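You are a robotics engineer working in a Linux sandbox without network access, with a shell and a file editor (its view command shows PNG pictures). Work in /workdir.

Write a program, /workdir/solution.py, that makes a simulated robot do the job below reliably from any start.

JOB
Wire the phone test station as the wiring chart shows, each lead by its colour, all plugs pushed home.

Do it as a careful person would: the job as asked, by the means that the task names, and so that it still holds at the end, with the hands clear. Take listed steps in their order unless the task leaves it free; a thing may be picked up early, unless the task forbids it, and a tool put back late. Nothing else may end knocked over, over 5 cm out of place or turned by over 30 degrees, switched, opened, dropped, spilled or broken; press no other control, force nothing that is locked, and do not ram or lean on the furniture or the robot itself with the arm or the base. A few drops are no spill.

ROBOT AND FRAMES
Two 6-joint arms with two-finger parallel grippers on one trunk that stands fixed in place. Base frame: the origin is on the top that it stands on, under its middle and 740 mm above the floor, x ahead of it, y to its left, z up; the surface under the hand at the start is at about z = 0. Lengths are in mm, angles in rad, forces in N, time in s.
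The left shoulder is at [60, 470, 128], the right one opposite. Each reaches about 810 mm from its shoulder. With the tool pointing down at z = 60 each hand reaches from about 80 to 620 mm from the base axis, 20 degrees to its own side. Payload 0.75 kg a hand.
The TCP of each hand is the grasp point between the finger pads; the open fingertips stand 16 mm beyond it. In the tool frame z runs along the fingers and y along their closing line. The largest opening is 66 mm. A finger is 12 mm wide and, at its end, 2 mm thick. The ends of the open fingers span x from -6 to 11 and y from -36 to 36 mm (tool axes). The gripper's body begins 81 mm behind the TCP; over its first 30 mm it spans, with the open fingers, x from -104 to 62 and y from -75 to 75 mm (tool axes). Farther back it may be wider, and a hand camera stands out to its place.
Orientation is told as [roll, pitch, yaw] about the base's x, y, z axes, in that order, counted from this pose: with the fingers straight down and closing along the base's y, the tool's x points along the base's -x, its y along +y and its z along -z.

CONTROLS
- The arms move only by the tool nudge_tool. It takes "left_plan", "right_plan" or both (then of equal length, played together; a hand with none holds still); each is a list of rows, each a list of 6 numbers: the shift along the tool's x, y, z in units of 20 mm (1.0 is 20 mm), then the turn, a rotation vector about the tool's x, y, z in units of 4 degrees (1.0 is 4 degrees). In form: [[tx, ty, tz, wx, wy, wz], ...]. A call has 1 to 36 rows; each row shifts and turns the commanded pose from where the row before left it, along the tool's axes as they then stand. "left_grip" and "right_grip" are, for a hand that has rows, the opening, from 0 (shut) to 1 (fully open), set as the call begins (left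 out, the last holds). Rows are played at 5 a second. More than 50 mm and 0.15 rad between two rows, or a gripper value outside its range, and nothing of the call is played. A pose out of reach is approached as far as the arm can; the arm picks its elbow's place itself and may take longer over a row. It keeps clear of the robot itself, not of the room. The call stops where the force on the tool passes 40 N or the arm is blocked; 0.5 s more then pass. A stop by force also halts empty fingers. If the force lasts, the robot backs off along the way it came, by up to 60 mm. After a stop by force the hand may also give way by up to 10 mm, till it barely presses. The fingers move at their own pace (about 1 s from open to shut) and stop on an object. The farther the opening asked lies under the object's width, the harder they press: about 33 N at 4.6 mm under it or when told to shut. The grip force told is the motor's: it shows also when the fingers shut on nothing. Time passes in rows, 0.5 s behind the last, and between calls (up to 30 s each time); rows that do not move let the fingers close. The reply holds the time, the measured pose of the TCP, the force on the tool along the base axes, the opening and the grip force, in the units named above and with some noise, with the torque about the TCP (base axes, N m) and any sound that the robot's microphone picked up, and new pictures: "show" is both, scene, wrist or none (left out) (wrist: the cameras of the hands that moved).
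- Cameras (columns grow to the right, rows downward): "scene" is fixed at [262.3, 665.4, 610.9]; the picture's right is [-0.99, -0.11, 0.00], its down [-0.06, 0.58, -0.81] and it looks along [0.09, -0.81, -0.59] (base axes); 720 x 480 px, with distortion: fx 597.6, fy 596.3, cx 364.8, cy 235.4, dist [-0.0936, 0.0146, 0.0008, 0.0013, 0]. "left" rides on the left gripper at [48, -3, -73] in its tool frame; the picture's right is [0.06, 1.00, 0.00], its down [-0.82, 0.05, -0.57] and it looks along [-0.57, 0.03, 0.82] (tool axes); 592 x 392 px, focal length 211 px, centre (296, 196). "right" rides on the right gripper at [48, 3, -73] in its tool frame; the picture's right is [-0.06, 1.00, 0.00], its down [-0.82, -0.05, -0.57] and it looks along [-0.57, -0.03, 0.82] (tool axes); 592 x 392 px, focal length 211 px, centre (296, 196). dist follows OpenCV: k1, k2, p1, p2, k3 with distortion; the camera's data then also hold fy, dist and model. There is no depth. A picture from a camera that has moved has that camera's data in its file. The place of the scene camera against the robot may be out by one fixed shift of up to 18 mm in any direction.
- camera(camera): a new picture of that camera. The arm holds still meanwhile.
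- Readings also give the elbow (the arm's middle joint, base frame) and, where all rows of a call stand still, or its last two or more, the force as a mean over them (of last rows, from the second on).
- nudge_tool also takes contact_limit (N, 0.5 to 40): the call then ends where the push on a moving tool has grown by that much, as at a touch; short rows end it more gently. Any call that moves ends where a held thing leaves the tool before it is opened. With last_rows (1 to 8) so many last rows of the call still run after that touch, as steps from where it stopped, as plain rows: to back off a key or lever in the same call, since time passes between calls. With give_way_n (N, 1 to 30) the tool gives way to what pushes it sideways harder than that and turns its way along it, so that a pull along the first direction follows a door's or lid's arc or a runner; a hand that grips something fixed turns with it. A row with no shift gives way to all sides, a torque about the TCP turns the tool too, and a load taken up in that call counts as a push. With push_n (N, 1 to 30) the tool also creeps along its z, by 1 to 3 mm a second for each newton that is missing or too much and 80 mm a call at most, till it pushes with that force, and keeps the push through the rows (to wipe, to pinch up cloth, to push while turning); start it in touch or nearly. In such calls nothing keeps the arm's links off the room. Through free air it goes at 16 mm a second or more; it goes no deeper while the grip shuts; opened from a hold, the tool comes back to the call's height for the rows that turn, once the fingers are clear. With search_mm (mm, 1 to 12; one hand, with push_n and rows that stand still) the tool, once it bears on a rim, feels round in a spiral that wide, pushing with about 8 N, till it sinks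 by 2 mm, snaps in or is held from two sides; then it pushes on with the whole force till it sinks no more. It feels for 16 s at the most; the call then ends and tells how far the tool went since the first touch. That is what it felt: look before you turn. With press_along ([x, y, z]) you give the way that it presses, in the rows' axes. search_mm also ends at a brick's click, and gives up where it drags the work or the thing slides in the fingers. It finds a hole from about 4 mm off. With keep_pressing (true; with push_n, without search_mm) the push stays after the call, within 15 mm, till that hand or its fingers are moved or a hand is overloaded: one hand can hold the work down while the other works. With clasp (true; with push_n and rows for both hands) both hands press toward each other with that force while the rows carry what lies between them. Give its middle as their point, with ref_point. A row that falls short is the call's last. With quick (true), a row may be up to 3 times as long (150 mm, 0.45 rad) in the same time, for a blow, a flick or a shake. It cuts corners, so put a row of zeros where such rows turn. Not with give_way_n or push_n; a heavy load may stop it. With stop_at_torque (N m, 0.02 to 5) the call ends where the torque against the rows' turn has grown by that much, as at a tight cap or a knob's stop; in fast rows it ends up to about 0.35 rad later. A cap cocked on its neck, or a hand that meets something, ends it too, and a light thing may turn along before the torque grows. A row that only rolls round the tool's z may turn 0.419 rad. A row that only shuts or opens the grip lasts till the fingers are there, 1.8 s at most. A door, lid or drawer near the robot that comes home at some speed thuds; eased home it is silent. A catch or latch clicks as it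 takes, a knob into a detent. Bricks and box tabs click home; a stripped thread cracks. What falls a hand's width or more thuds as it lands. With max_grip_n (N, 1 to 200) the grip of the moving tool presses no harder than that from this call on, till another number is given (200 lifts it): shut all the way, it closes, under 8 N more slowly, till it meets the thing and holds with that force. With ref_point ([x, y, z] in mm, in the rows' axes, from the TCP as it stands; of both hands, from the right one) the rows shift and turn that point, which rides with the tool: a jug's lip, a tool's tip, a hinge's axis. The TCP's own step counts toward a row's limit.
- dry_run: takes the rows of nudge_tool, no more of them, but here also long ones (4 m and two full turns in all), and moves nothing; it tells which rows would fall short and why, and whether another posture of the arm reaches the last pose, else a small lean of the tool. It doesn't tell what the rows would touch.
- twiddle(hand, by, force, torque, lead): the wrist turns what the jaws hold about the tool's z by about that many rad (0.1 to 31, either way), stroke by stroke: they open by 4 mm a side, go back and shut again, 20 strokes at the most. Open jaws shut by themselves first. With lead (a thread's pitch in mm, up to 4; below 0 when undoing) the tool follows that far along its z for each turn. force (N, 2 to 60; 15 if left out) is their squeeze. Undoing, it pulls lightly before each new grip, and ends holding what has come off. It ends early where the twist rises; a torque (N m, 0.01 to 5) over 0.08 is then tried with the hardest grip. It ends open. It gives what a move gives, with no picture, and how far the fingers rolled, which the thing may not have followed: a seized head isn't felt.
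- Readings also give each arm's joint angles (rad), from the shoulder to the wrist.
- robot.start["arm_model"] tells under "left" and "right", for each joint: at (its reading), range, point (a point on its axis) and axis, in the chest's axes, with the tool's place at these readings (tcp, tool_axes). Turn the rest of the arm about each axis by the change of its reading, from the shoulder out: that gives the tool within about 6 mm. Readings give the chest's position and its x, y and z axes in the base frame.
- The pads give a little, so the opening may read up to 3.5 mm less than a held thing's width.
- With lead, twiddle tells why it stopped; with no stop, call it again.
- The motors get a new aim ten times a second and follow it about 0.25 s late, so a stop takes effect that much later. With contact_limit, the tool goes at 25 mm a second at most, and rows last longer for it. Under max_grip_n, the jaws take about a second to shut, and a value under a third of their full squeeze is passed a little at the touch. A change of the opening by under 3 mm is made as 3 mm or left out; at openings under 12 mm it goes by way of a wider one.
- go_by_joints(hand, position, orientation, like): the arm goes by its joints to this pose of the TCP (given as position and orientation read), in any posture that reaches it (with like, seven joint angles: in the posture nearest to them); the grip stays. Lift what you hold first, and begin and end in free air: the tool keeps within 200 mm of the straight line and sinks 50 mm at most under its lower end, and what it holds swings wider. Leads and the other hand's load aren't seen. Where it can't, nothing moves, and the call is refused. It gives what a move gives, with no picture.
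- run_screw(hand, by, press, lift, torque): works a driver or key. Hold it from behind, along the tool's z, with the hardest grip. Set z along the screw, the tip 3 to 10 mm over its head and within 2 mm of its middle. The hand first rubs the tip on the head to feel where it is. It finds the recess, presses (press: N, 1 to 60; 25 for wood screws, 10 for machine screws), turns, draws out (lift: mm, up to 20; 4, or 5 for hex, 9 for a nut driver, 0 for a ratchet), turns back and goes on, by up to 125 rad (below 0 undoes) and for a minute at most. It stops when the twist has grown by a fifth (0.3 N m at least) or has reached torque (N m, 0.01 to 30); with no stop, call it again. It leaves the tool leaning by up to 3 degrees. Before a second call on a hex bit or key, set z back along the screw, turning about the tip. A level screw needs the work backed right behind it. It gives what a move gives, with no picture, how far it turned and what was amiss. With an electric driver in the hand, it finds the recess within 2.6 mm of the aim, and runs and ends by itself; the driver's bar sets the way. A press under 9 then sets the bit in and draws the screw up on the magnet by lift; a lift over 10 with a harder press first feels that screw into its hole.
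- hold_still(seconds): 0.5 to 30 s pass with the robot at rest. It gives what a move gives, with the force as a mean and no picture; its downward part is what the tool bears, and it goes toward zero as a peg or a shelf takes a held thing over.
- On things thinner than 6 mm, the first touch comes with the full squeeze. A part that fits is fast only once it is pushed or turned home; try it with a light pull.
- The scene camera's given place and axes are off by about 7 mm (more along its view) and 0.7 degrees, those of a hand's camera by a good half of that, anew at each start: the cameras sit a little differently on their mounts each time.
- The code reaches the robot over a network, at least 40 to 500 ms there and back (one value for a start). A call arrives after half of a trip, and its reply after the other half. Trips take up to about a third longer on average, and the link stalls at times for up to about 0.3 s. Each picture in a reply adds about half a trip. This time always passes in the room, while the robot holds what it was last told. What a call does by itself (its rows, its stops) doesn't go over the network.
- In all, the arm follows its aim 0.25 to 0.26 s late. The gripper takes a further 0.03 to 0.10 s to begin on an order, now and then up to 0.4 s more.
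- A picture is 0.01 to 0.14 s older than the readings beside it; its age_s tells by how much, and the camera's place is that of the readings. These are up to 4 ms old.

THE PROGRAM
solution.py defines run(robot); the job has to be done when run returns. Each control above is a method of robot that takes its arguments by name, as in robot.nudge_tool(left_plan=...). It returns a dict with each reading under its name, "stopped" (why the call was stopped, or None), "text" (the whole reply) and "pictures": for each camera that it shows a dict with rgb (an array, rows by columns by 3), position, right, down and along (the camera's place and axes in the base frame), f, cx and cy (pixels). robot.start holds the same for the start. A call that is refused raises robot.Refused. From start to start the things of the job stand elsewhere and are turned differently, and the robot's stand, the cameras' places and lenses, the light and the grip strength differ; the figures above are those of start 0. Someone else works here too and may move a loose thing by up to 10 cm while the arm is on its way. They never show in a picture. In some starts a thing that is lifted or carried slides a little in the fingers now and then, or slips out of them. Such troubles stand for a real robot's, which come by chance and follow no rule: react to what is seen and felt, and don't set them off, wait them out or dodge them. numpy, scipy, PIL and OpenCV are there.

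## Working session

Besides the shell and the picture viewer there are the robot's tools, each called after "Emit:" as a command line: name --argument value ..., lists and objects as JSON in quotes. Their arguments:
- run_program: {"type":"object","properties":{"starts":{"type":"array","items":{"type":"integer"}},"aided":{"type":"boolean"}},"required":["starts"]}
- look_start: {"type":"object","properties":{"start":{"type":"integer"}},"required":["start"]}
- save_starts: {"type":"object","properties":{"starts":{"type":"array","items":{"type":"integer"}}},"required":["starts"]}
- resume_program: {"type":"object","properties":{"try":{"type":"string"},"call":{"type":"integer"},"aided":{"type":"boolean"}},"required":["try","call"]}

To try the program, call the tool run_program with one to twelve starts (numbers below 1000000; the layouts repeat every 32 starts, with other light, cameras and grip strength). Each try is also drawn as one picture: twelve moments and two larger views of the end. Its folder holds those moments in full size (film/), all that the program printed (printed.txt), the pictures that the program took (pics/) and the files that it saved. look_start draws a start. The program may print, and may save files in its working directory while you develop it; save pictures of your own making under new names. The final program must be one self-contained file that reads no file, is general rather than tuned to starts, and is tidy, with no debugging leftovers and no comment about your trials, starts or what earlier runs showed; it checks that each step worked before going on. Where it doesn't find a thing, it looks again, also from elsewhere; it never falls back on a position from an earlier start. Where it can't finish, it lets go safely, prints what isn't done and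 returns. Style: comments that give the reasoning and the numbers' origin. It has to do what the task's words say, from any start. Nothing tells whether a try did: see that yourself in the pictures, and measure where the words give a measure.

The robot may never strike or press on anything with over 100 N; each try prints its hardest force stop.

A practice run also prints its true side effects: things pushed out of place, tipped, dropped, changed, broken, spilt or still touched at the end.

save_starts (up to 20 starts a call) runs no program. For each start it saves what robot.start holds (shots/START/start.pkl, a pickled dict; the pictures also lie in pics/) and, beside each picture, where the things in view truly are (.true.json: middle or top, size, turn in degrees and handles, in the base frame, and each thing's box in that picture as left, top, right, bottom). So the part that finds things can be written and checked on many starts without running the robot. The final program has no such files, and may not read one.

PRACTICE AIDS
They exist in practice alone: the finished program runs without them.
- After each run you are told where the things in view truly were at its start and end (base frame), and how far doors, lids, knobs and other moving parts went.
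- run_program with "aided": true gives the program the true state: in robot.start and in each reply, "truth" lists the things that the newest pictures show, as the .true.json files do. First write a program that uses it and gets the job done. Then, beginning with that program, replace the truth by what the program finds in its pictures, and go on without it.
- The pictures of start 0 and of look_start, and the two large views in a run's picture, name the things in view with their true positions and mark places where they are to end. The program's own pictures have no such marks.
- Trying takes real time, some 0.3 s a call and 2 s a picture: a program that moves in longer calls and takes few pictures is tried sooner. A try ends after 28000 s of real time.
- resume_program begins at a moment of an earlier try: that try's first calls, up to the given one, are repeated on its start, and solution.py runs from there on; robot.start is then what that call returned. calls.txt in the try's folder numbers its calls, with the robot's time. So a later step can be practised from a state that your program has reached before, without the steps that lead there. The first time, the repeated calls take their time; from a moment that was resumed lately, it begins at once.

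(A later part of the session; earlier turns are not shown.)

Emit:
run_program --starts '[47,48,86,55,56,44,43,57,61,59,76,49]' --aided true

```text
start 47: the program ran to its end; ended at 858 s after 354 calls; force stops 0; side effects: none; picture: runs/031_start47/film.png
truly, at the start (base frame, mm): yellow test lead middle [70.0, 112.0, 2.0]; wide yellow plug middle [192.0, 107.0, 5.0], turned -109.0 degrees; narrow yellow plug middle [168.0, 41.0, 4.0], turned -109.0 degrees; black test lead middle [136.0, 254.0, 2.0]; wide black plug middle [235.0, 325.0, 5.0], turned -71.0 degrees; narrow black plug middle [256.0, 259.0, 4.0], turned -71.0 degrees; red test lead middle [11.0, -122.0, 3.0]; wide red plug middle [131.0, -118.0, 5.0], turned -106.0 degrees; narrow red plug middle [114.0, -190.0, 4.0], turned -106.0 degrees; blue test lead middle [111.0, -113.0, 2.0]; wide blue plug middle [203.0, -35.0, 5.0], turned -71.0 degrees; narrow blue plug middle [232.0, -100.0, 4.0], turned -67.0 degrees; wiring chart middle [516.0, -37.0, 162.0], turned -92.0 degrees
truly, at the end (base frame, mm): yellow test lead middle [176.0, 240.0, 23.0]; wide yellow plug middle [280.0, 198.0, 40.0], turned -90.0 degrees; narrow yellow plug middle [279.0, 285.0, 41.0], turned -90.0 degrees; black test lead middle [174.0, 48.0, 20.0]; wide black plug middle [280.0, 142.0, 41.0], turned -90.0 degrees; narrow black plug middle [279.0, -50.0, 40.0], turned -90.0 degrees; red test lead middle [198.0, -50.0, 25.0]; wide red plug middle [280.0, -141.0, 40.0], turned -90.0 degrees; narrow red plug middle [279.0, 50.0, 40.0], turned -89.0 degrees; blue test lead middle [175.0, -233.0, 21.0]; wide blue plug middle [280.0, -265.0, 39.0], turned -90.0 degrees; narrow blue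 plug middle [279.0, -189.0, 40.0], turned -89.0 degrees; yellow cloth middle [232.0, 623.0, 25.0], its own corners [[273.0, 511.0, 3.0], [257.0, 619.0, 11.0], [119.0, 698.0, 3.0], [317.0, 687.0, 3.0]], 27% lying open
home 8 calls 354

start 48: the program ran to its end; ended at 619 s after 299 calls; force stops 0; side effects: none; picture: runs/031_start48/film.png
truly, at the start (base frame, mm): yellow test lead middle [130.0, 68.0, 2.0]; wide yellow plug middle [241.0, 117.0, 5.0], turned -83.0 degrees; narrow yellow plug middle [249.0, 48.0, 4.0], turned -83.0 degrees; black test lead middle [117.0, 224.0, 2.0]; wide black plug middle [234.0, 255.0, 5.0], turned -92.0 degrees; narrow black plug middle [230.0, 185.0, 4.0], turned -92.0 degrees; red test lead middle [169.0, -247.0, 2.0]; wide red plug middle [269.0, -178.0, 5.0], turned -72.0 degrees; narrow red plug middle [290.0, -245.0, 4.0], turned -72.0 degrees; blue test lead middle [126.0, -98.0, 2.0]; wide blue plug middle [205.0, -6.0, 5.0], turned -58.0 degrees; narrow blue plug middle [241.0, -66.0, 4.0], turned -58.0 degrees; wiring chart middle [572.0, 30.0, 162.0], turned -92.0 degrees
truly, at the end (base frame, mm): yellow test lead middle [226.0, 242.0, 23.0]; wide yellow plug middle [330.0, 198.0, 40.0], turned -90.0 degrees; narrow yellow plug middle [329.0, 285.0, 40.0], turned -90.0 degrees; black test lead middle [224.0, 45.0, 19.0]; wide black plug middle [330.0, 142.0, 40.0], turned -90.0 degrees; narrow black plug middle [329.0, -50.0, 40.0], turned -90.0 degrees; red test lead middle [244.0, -49.0, 25.0]; wide red plug middle [330.0, -141.0, 40.0], turned -91.0 degrees; narrow red plug middle [329.0, 50.0, 41.0], turned -90.0 degrees; blue test lead middle [225.0, -223.0, 21.0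]; wide blue plug middle [330.0, -265.0, 40.0], turned -90.0 degrees; narrow blue plug middle [329.0, -189.0, 40.0], turned -90.0 degrees
home 8 calls 299

start 86: the program ran to its end; ended at 1172 s after 525 calls; force stops 0; side effects: none; picture: runs/031_start86/film.png
truly, at the start (base frame, mm): yellow test lead middle [141.0, 118.0, 4.0]; wide yellow plug middle [243.0, 178.0, 5.0], turned -74.0 degrees; narrow yellow plug middle [261.0, 111.0, 4.0], turned -74.0 degrees; black test lead middle [111.0, 235.0, 2.0]; wide black plug middle [189.0, 328.0, 5.0], turned -56.0 degrees; narrow black plug middle [226.0, 269.0, 4.0], turned -56.0 degrees; red test lead middle [75.0, -163.0, 2.0]; wide red plug middle [193.0, -132.0, 5.0], turned -92.0 degrees; narrow red plug middle [189.0, -202.0, 4.0], turned -92.0 degrees; blue test lead middle [-13.0, 131.0, 2.0]; wide blue plug middle [108.0, 129.0, 5.0], turned -108.0 degrees; narrow blue plug middle [86.0, 62.0, 4.0], turned -108.0 degrees; wiring chart middle [527.0, 144.0, 162.0], turned -92.0 degrees; yellow cloth middle [232.0, 673.0, 25.0], its own corners [[273.0, 561.0, 3.0], [257.0, 669.0, 11.0], [119.0, 748.0, 3.0], [317.0, 737.0, 3.0]], 27% lying open; power bank shell middle [215.0, -825.0, 17.0], turned 0.0 degrees
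truly, at the end (base frame, mm): yellow test lead middle [177.0, 180.0, 25.0]; wide yellow plug middle [280.0, 249.0, 40.0], turned 88.0 degrees; narrow yellow plug middle [152.0, 243.0, 6.0], turned -31.0 degrees; black test lead middle [174.0, 97.0, 21.0]; wide black plug middle [280.0, 192.0, 40.0], turned -90.0 degrees; narrow black plug middle [279.0, 0.0, 40.0], turned -91.0 degrees; red test lead middle [200.0, 9.0, 23.0]; wide red plug middle [280.0, -91.0, 40.0], turned -92.0 degrees; narrow red plug middle [279.0, 100.0, 40.0], turned -89.0 degrees; blue test lead middle [175.0, -170.0, 22.0]; wide blue plug middle [280.0, -215.0, 40.0], turned -91.0 degrees; narrow blue plug middle [279.0, -139.0, 40.0], turned -90.0 degrees; yellow cloth middle [232.0, 673.0, 25.0], its own corners [[273.0, 561.0, 3.0], [257.0, 669.0, 11.0], [119.0, 748.0, 3.0], [317.0, 737.0, 3.0]], 27% lying open; wiring chart middle [527.0, 144.0, 162.0], turned -92.0 degrees
Not done: the yellow lead isn't seen to be home in battery reader LINK.
home 7 calls 525

start 55: the program ran to its end; ended at 833 s after 398 calls; force stops 1, the hardest at 41 N; side effects: none; picture: runs/031_start55/film.png
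truly, at the start (base frame, mm): yellow test lead middle [64.0, 101.0, 3.0]; wide yellow plug middle [184.0, 77.0, 5.0], turned -118.0 degrees; narrow yellow plug middle [148.0, 16.0, 5.0], turned -118.0 degrees; black test lead middle [108.0, 192.0, 2.0]; wide black plug middle [229.0, 202.0, 5.0], turned -102.0 degrees; narrow black plug middle [213.0, 134.0, 4.0], turned -102.0 degrees; red test lead middle [83.0, -267.0, 2.0]; wide red plug middle [164.0, -177.0, 5.0], turned -59.0 degrees; narrow red plug middle [199.0, -237.0, 4.0], turned -59.0 degrees; blue test lead middle [156.0, 9.0, 2.0]; wide blue plug middle [278.0, 10.0, 5.0], turned -107.0 degrees; narrow blue plug middle [256.0, -57.0, 4.0], turned -107.0 degrees; wiring chart middle [515.0, 5.0, 162.0], turned -95.0 degrees
truly, at the end (base frame, mm): yellow test lead middle [176.0, 189.0, 23.0]; wide yellow plug middle [280.0, 148.0, 41.0], turned -90.0 degrees; narrow yellow plug middle [279.0, 235.0, 40.0], turned -90.0 degrees; black test lead middle [174.0, -5.0, 22.0]; wide black plug middle [280.0, 92.0, 41.0], turned -90.0 degrees; narrow black plug middle [279.0, -100.0, 40.0], turned -90.0 degrees; red test lead middle [195.0, -98.0, 23.0]; wide red plug middle [280.0, -191.0, 40.0], turned -92.0 degrees; narrow red plug middle [279.0, 0.0, 40.0], turned -90.0 degrees; blue test lead middle [176.0, -263.0, 21.0]; wide blue plug middle [280.0, -315.0, 40.0], turned -90.0 degrees; narrow blue plug middle [279.0, -239.0, 40.0], turned -90.0 degrees
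home 8 calls 398

start 56: the program ran to its end; ended at 1039 s after 418 calls; force stops 0; side effects: none; picture: runs/031_start56/film.png
truly, at the start (base frame, mm): yellow test lead middle [252.0, 36.0, 3.0]; wide yellow plug middle [330.0, 130.0, 5.0], turned -57.0 degrees; narrow yellow plug middle [368.0, 71.0, 4.0], turned -57.0 degrees; black test lead middle [243.0, 307.0, 2.0]; wide black plug middle [360.0, 270.0, 5.0], turned -125.0 degrees; narrow black plug middle [317.0, 214.0, 4.0], turned -125.0 degrees; red test lead middle [205.0, -233.0, 2.0]; wide red plug middle [286.0, -143.0, 5.0], turned -59.0 degrees; narrow red plug middle [321.0, -204.0, 4.0], turned -59.0 degrees; blue test lead middle [272.0, -54.0, 4.0]; wide blue plug middle [363.0, -6.0, 5.0], turned -60.0 degrees; narrow blue plug middle [397.0, -67.0, 4.0], turned -60.0 degrees; wiring chart middle [658.0, 72.0, 162.0], turned -92.0 degrees
truly, at the end (base frame, mm): yellow test lead middle [325.0, 239.0, 22.0]; wide yellow plug middle [430.0, 198.0, 40.0], turned -90.0 degrees; narrow yellow plug middle [429.0, 285.0, 40.0], turned -90.0 degrees; black test lead middle [343.0, 50.0, 30.0]; wide black plug middle [430.0, 142.0, 41.0], turned 91.0 degrees; narrow black plug middle [429.0, -50.0, 40.0], turned -91.0 degrees; red test lead middle [355.0, -35.0, 27.0]; wide red plug middle [430.0, -141.0, 40.0], turned -91.0 degrees; narrow red plug middle [429.0, 50.0, 41.0], turned -90.0 degrees; blue test lead middle [365.0, -176.0, 21.0]
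home 8 calls 418

start 44: the program ran to its end; ended at 896 s after 442 calls; force stops 0; side effects: none; picture: runs/031_start44/film.png
truly, at the start (base frame, mm): yellow test lead middle [269.0, 45.0, 3.0]; wide yellow plug middle [385.0, 6.0, 5.0], turned -126.0 degrees; narrow yellow plug middle [342.0, -50.0, 4.0], turned -125.0 degrees; black test lead middle [278.0, 125.0, 3.0]; wide black plug middle [368.0, 205.0, 5.0], turned -65.0 degrees; narrow black plug middle [398.0, 142.0, 4.0], turned -65.0 degrees; red test lead middle [165.0, -195.0, 2.0]; wide red plug middle [281.0, -231.0, 5.0], turned -124.0 degrees; narrow red plug middle [240.0, -289.0, 4.0], turned -124.0 degrees; blue test lead middle [217.0, -77.0, 2.0]; wide blue plug middle [335.0, -103.0, 5.0], turned -119.0 degrees; narrow blue plug middle [300.0, -164.0, 4.0], turned -119.0 degrees; wiring chart middle [667.0, -74.0, 162.0], turned -91.0 degrees
truly, at the end (base frame, mm): yellow test lead middle [325.0, 141.0, 22.0]; wide yellow plug middle [430.0, 98.0, 40.0], turned -90.0 degrees; narrow yellow plug middle [429.0, 185.0, 40.0], turned -90.0 degrees; black test lead middle [324.0, -55.0, 26.0]; wide black plug middle [430.0, 42.0, 40.0], turned -91.0 degrees; narrow black plug middle [429.0, -150.0, 40.0], turned -90.0 degrees; red test lead middle [341.0, -139.0, 34.0]; wide red plug middle [430.0, -241.0, 40.0], turned -91.0 degrees; narrow red plug middle [429.0, -50.0, 40.0], turned -90.0 degrees; blue test lead middle [325.0, -323.0, 22.0]; wide blue plug middle [430.0, -365.0, 40.0], turned -91.0 degrees; narrow blue plug middle [429.0, -289.0, 40.0], turned -90.0 degrees; yellow cloth middle [381.0, 523.0, 25.0], its own corners [[423.0, 411.0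, 3.0], [407.0, 519.0, 11.0], [269.0, 598.0, 3.0], [467.0, 587.0, 3.0]], 27% lying open
home 8 calls 442

start 43: the program ran to its end; ended at 659 s after 320 calls; force stops 0; side effects: none; picture: runs/031_start43/film.png
truly, at the start (base frame, mm): yellow test lead middle [181.0, 160.0, 2.0]; wide yellow plug middle [297.0, 125.0, 5.0], turned -123.0 degrees; narrow yellow plug middle [258.0, 67.0, 4.0], turned -124.0 degrees; black test lead middle [135.0, 269.0, 2.0]; wide black plug middle [254.0, 295.0, 5.0], turned -94.0 degrees; narrow black plug middle [247.0, 225.0, 4.0], turned -94.0 degrees; red test lead middle [118.0, -177.0, 3.0]; wide red plug middle [236.0, -167.0, 5.0], turned -99.0 degrees; narrow red plug middle [229.0, -229.0, 4.0], turned -102.0 degrees; blue test lead middle [127.0, -91.0, 4.0]; wide blue plug middle [224.0, -19.0, 5.0], turned -69.0 degrees; narrow blue plug middle [248.0, -84.0, 4.0], turned -71.0 degrees; wiring chart middle [534.0, 56.0, 162.0], turned -90.0 degrees
truly, at the end (base frame, mm): yellow test lead middle [226.0, 242.0, 22.0]; wide yellow plug middle [330.0, 198.0, 40.0], turned -90.0 degrees; black test lead middle [224.0, 45.0, 19.0]; wide black plug middle [330.0, 142.0, 40.0], turned -90.0 degrees; narrow black plug middle [329.0, -50.0, 40.0], turned -90.0 degrees; red test lead middle [240.0, -48.0, 30.0]; wide red plug middle [330.0, -141.0, 40.0], turned -90.0 degrees; narrow red plug middle [329.0, 50.0, 40.0], turned -90.0 degrees; blue test lead middle [225.0, -220.0, 20.0]; wide blue plug middle [330.0, -265.0, 40.0], turned -91.0 degrees; narrow blue plug middle [329.0, -189.0, 40.0], turned -90.0 degrees; yellow cloth middle [282.0, 623.0, 25.0], its own corners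 [[323.0, 511.0, 3.0], [307.0, 619.0, 11.0], [169.0, 698.0, 3.0], [367.0, 687.0, 3.0]], 27% lying open
home 8 calls 320

start 57: the program ran to its end; ended at 564 s after 271 calls; force stops 0; side effects: none; picture: runs/031_start57/film.png
truly, at the start (base frame, mm): yellow test lead middle [145.0, 1.0, 2.0]; wide yellow plug middle [231.0, 87.0, 5.0], turned -62.0 degrees; narrow yellow plug middle [263.0, 25.0, 4.0], turned -62.0 degrees; black test lead middle [172.0, 160.0, 2.0]; wide black plug middle [254.0, 250.0, 5.0], turned -59.0 degrees; narrow black plug middle [289.0, 189.0, 4.0], turned -59.0 degrees; red test lead middle [56.0, -102.0, 2.0]; wide red plug middle [178.0, -100.0, 5.0], turned -106.0 degrees; narrow red plug middle [157.0, -167.0, 4.0], turned -106.0 degrees; blue test lead middle [168.0, -135.0, 5.0]; wide blue plug middle [268.0, -74.0, 5.0], turned -72.0 degrees; narrow blue plug middle [289.0, -141.0, 4.0], turned -72.0 degrees; wiring chart middle [551.0, -90.0, 162.0], turned -95.0 degrees
truly, at the end (base frame, mm): yellow test lead middle [225.0, 190.0, 21.0]; wide yellow plug middle [330.0, 148.0, 40.0], turned -90.0 degrees; narrow yellow plug middle [329.0, 235.0, 40.0], turned -90.0 degrees; black test lead middle [224.0, -4.0, 18.0]; wide black plug middle [330.0, 92.0, 40.0], turned -90.0 degrees; narrow black plug middle [329.0, -100.0, 40.0], turned -90.0 degrees; red test lead middle [245.0, -97.0, 25.0]; wide red plug middle [330.0, -191.0, 40.0], turned -91.0 degrees; narrow red plug middle [329.0, 0.0, 40.0], turned -90.0 degrees; blue test lead middle [229.0, -279.0, 21.0]; wide blue plug middle [331.0, -315.0, 40.0], turned -90.0 degrees; narrow blue plug middle [329.0, -239.0, 40.0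], turned -89.0 degrees; wiring chart middle [551.0, -90.0, 162.0], turned -95.0 degrees
home 8 calls 271

start 61: the program ran to its end; ended at 619 s after 292 calls; force stops 0; side effects: none; picture: runs/031_start61/film.png
truly, at the start (base frame, mm): yellow test lead middle [118.0, 81.0, 2.0]; wide yellow plug middle [235.0, 114.0, 5.0], turned -94.0 degrees; narrow yellow plug middle [232.0, 44.0, 4.0], turned -91.0 degrees; black test lead middle [131.0, 165.0, 2.0]; wide black plug middle [237.0, 224.0, 5.0], turned -77.0 degrees; narrow black plug middle [252.0, 156.0, 4.0], turned -79.0 degrees; red test lead middle [101.0, -133.0, 2.0]; wide red plug middle [201.0, -60.0, 5.0], turned -71.0 degrees; narrow red plug middle [219.0, -128.0, 4.0], turned -73.0 degrees; blue test lead middle [143.0, -58.0, 3.0]; wide blue plug middle [256.0, -16.0, 5.0], turned -85.0 degrees; narrow blue plug middle [261.0, -85.0, 4.0], turned -85.0 degrees; wiring chart middle [535.0, -21.0, 162.0], turned -93.0 degrees
truly, at the end (base frame, mm): yellow test lead middle [226.0, 243.0, 22.0]; wide yellow plug middle [330.0, 198.0, 40.0], turned -90.0 degrees; narrow yellow plug middle [329.0, 285.0, 40.0], turned -90.0 degrees; black test lead middle [224.0, 46.0, 19.0]; wide black plug middle [330.0, 142.0, 40.0], turned -89.0 degrees; narrow black plug middle [329.0, -50.0, 40.0], turned -90.0 degrees; red test lead middle [249.0, -58.0, 25.0]; wide red plug middle [330.0, -141.0, 40.0], turned -91.0 degrees; narrow red plug middle [329.0, 50.0, 40.0], turned -90.0 degrees; blue test lead middle [261.0, -162.0, 29.0]; wide blue plug middle [330.0, -265.0, 40.0], turned -92.0 degrees; narrow blue plug middle [329.0, -188.0, 39.0], turned -93.0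 degrees; yellow cloth middle [282.0, 623.0, 25.0], its own corners [[323.0, 511.0, 3.0], [307.0, 619.0, 11.0], [169.0, 698.0, 3.0], [367.0, 687.0, 3.0]], 27% lying open
home 8 calls 292

start 59: the program ran to its end; ended at 767 s after 334 calls; force stops 0; side effects: none; picture: runs/031_start59/film.png
truly, at the start (base frame, mm): yellow test lead middle [134.0, 40.0, 2.0]; wide yellow plug middle [242.0, 97.0, 5.0], turned -79.0 degrees; narrow yellow plug middle [254.0, 29.0, 4.0], turned -79.0 degrees; black test lead middle [149.0, 189.0, 2.0]; wide black plug middle [265.0, 225.0, 5.0], turned -90.0 degrees; narrow black plug middle [264.0, 155.0, 4.0], turned -90.0 degrees; red test lead middle [116.0, -234.0, 3.0]; wide red plug middle [222.0, -208.0, 5.0], turned -96.0 degrees; narrow red plug middle [239.0, -258.0, 4.0], turned -93.0 degrees; blue test lead middle [141.0, -136.0, 2.0]; wide blue plug middle [215.0, -38.0, 5.0], turned -54.0 degrees; narrow blue plug middle [253.0, -97.0, 4.0], turned -54.0 degrees; wiring chart middle [551.0, 86.0, 162.0], turned -90.0 degrees
truly, at the end (base frame, mm): yellow test lead middle [226.0, 241.0, 22.0]; wide yellow plug middle [330.0, 198.0, 40.0], turned -90.0 degrees; narrow yellow plug middle [329.0, 285.0, 40.0], turned -90.0 degrees; black test lead middle [224.0, 48.0, 21.0]; wide black plug middle [330.0, 142.0, 41.0], turned -90.0 degrees; narrow black plug middle [329.0, -49.0, 40.0], turned -91.0 degrees; red test lead middle [241.0, -47.0, 30.0]; wide red plug middle [330.0, -141.0, 40.0], turned -91.0 degrees; narrow red plug middle [329.0, 50.0, 40.0], turned -90.0 degrees; blue test lead middle [227.0, -213.0, 23.0]; wide blue plug middle [331.0, -265.0, 40.0],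 turned -90.0 degrees; narrow blue plug middle [329.0, -189.0, 40.0], turned -89.0 degrees; yellow cloth middle [281.0, 623.0, 25.0], its own corners [[323.0, 511.0, 3.0], [307.0, 619.0, 11.0], [169.0, 698.0, 3.0], [367.0, 687.0, 3.0]], 27% lying open; wiring chart middle [551.0, 86.0, 162.0], turned -90.0 degrees
home 8 calls 334

start 76: the program ran to its end; ended at 856 s after 390 calls; force stops 0; side effects: none; picture: runs/031_start76/film.png
truly, at the start (base frame, mm): yellow test lead middle [269.0, 45.0, 3.0]; wide yellow plug middle [385.0, 5.0, 5.0], turned -126.0 degrees; narrow yellow plug middle [342.0, -50.0, 4.0], turned -125.0 degrees; black test lead middle [278.0, 125.0, 3.0]; wide black plug middle [368.0, 205.0, 5.0], turned -65.0 degrees; narrow black plug middle [398.0, 142.0, 4.0], turned -65.0 degrees; red test lead middle [165.0, -195.0, 2.0]; wide red plug middle [280.0, -232.0, 5.0], turned -124.0 degrees; narrow red plug middle [240.0, -289.0, 4.0], turned -124.0 degrees; blue test lead middle [217.0, -77.0, 2.0]; wide blue plug middle [335.0, -103.0, 5.0], turned -119.0 degrees; narrow blue plug middle [300.0, -164.0, 4.0], turned -119.0 degrees; wiring chart middle [667.0, -74.0, 162.0], turned -91.0 degrees
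truly, at the end (base frame, mm): yellow test lead middle [326.0, 142.0, 22.0]; wide yellow plug middle [430.0, 98.0, 40.0], turned -90.0 degrees; narrow yellow plug middle [429.0, 185.0, 40.0], turned -90.0 degrees; black test lead middle [324.0, -58.0, 25.0]; wide black plug middle [430.0, 42.0, 40.0], turned -90.0 degrees; narrow black plug middle [429.0, -150.0, 40.0], turned -91.0 degrees; red test lead middle [339.0, -140.0, 35.0]; wide red plug middle [430.0, -240.0, 40.0], turned -92.0 degrees; narrow red plug middle [429.0, -50.0, 40.0], turned -90.0 degrees; blue test lead middle [325.0, -323.0, 21.0]; wide blue plug middle [430.0, -365.0, 40.0], turned -90.0 degrees; narrow blue plug middle [429.0, -289.0, 40.0], turned -90.0 degrees; yellow cloth middle [382.0, 523.0, 25.0], its own corners [[423.0, 411.0, 3.0], [407.0, 519.0, 11.0], [269.0, 598.0, 3.0], [467.0, 587.0, 3.0]], 27% lying open
home 8 calls 390

start 49: the program ran to its end; ended at 632 s after 316 calls; force stops 0; side effects: none; picture: runs/031_start49/film.png
truly, at the start (base frame, mm): yellow test lead middle [231.0, 125.0, 3.0]; wide yellow plug middle [336.0, 96.0, 5.0], turned -125.0 degrees; narrow yellow plug middle [329.0, 44.0, 4.0], turned -119.0 degrees; black test lead middle [244.0, 202.0, 3.0]; wide black plug middle [368.0, 218.0, 5.0], turned -94.0 degrees; narrow black plug middle [351.0, 158.0, 4.0], turned -96.0 degrees; red test lead middle [171.0, -107.0, 2.0]; wide red plug middle [292.0, -93.0, 5.0], turned -100.0 degrees; narrow red plug middle [279.0, -161.0, 4.0], turned -100.0 degrees; blue test lead middle [232.0, -104.0, 3.0]; wide blue plug middle [324.0, -43.0, 5.0], turned -60.0 degrees; narrow blue plug middle [358.0, -105.0, 4.0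], turned -60.0 degrees; wiring chart middle [670.0, -73.0, 162.0], turned -88.0 degrees
truly, at the end (base frame, mm): yellow test lead middle [326.0, 190.0, 22.0]; wide yellow plug middle [430.0, 148.0, 40.0], turned -90.0 degrees; narrow yellow plug middle [429.0, 235.0, 40.0], turned -90.0 degrees; black test lead middle [324.0, -4.0, 19.0]; wide black plug middle [430.0, 92.0, 40.0], turned -89.0 degrees; narrow black plug middle [429.0, -100.0, 40.0], turned -90.0 degrees; red test lead middle [344.0, -98.0, 24.0]; wide red plug middle [430.0, -191.0, 40.0], turned -91.0 degrees; narrow red plug middle [429.0, 0.0, 40.0], turned -90.0 degrees; blue test lead middle [325.0, -276.0, 20.0]; wide blue plug middle [430.0, -315.0, 39.0], turned -91.0 degrees; narrow blue plug middle [429.0, -239.0, 40.0], turned -89.0 degrees; yellow cloth middle [382.0, 573.0, 25.0], its own corners [[423.0, 461.0, 3.0], [407.0, 569.0, 11.0], [269.0, 648.0, 3.0], [467.0, 637.0, 3.0]], 27% lying open
home 8 calls 316
```

```bash
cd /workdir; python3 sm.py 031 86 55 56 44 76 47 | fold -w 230
```

```text
== 44 | S black/yellow yellow/black| 26 Y>READER c0 UNLINK| S black/yellow| PASS blue red -325| 55 B>IN c0 P shift| 74 B>POWER c0 - +| 112 R>OUT c0 +| PASS black yellow -86| 139 K>pink c0 shift| 157 K>pink c0 w12.4| 175 K>pink c0 
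w6.8| 190 K>pink c0 w6.8| 204 K>pink c0 +| 230 K>PHONE c69 P shift| 249 K>PHONE c0 P shift| 269 Y>READER c0 +| 295 Y>battery c0 +| 323 K>PHONE c0 w16.9| 339 K>PHONE c0 +| 368 R>green c63 - +| 403 B>IN c0 +| I 433 PHONE 0.4 0.0 0| 
I 434 PHONE 0.35 0.2 0| I 435 PHONE 0.23 -0.5 0
== 47 | S red/blue| PASS yellow black 344| 21 Y>READER c0 P shift| 39 Y>battery c0 P shift| 55 Y>battery c0 P shift| PASS red blue -1| 61 R>OUT c10 P shift| 77 R>green c0 - +| 121 B>IN c0 +| 146 B>POWER c0 +| 174 R>OUT c0 shift| 1
91 R>OUT c0 +| 219 K>pink c0 +| 247 K>PHONE c0 +| 276 Y>READER c0 shift-CABLE w1.7| 285 Y>READER c0 shift-CABLE w2.0| 295 Y>READER c0 +| 319 Y>battery c0 +
== 55 | S yellow/blue| PASS yellow black 240| 21 Y>READER c0 P shift| 39 Y>battery c48 P shift| PASS blue red -269| 61 B>IN c0 P shift| 80 B>POWER c0 !90 the plug doesn't sit well in the| 113 R>OUT c0 +| 137 R>green c0 - +| 171 B>
IN c102 !177 stopped in row 4 (right hand): the| 180 B>IN c112 shift| 197 B>IN c0 !206 stopped in row 6 (right hand): the| 209 B>IN c0 +| 236 B>POWER c0 +| 266 K>pink c19 shift| 286 K>pink c0 +| 313 K>PHONE c17 +| 339 Y>battery c0
 +| 364 Y>READER c196 +
== 56 | S yellow/blue blue/yellow| 21 Y>battery c0 UNLINK| S blue/yellow| PASS blue red -238| 51 B>IN c0 P shift| 71 B>POWER c37 +| 95 R>OUT c0 +| PASS black yellow -63| 126 K>pink c0 P shift| 147 K>PHONE c0 P shift| 166 Y>READER 
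c0 +| 190 Y>battery c0 +| 215 K>PHONE c0 shift| 234 K>PHONE c0 +| 262 K>pink c0 +| 286 R>green c115 shift| 304 R>green c0 shift| 323 R>green c0 shift| 340 R>green c0 !350 the plug doesn't sit well in the| 356 R>green c0 +| 381 B>I
N c0 +| I 413 pink 0.51 1.0 -1
== 76 | S black/yellow yellow/black| 21 Y>READER c0 UNLINK| S | PASS blue red -325| 50 B>IN c0 P shift| 69 B>POWER c0 +| 95 R>OUT c0 +| PASS black yellow -86| 127 K>pink c0 shift| 145 K>pink c3 w13.0| 160 K>pink c0 w7.0| 175 K>pin
k c1 +| 213 K>PHONE c71 P shift| 232 Y>READER c0 +| 258 Y>battery c18 +| 284 K>PHONE c0 +| 309 R>green c57 !320 stopped in row 7 (right hand): the| 324 R>green c46 - +| 355 B>IN c0 +| I 381 PHONE 0.42 0.3 0| I 382 PHONE 0.46 0.4 0
| I 383 PHONE 0.19 -0.0 1
== 86 | S yellow/blue| PASS yellow black 368| 22 Y>READER c0 P shift| 39 Y>battery c0 P shift| PASS blue red -233| 46 B>IN c0 P shift| 68 B>POWER c0 P shift| 87 R>OUT c0 +| 111 R>green c0 shift| 127 R>green c0 +| 154 B>POWER c0 +|
 179 B>IN c0 +| 206 K>pink c0 +| 236 K>PHONE c0 +| 263 Y>READER c0 +| 286 Y>battery c0 shift| 302 Y>battery c0 w6.8| 316 Y>battery c2 w6.8| 333 Y>battery c0 w6.8| 348 Y>battery c97 w6.8| 363 Y>battery c6 w6.8| 378 Y>battery c10 w6
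.8 !458 left hand out of reach, approached as
```

```bash
cd /workdir && wc -l src/*.py dev.py && ls runs | tail -15 && cat build.sh
```

```text
   197 src/a_arm.py
   180 src/b_shapes.py
    91 src/c_hand.py
   155 src/d_world.py
   373 src/e_plugs.py
    56 src/f_sockets.py
   161 src/g_rig.py
   789 src/h_job.py
     4 src/z_main.py
    65 dev.py
  2071 total
030_start52
030_start53
030_start86
031_start43
031_start44
031_start47
031_start48
031_start49
031_start55
031_start56
031_start57
031_start59
031_start61
031_start76
031_start86
cd /workdir; cat src/*.py dev.py > solution.py; python3 -c "import solution"
```

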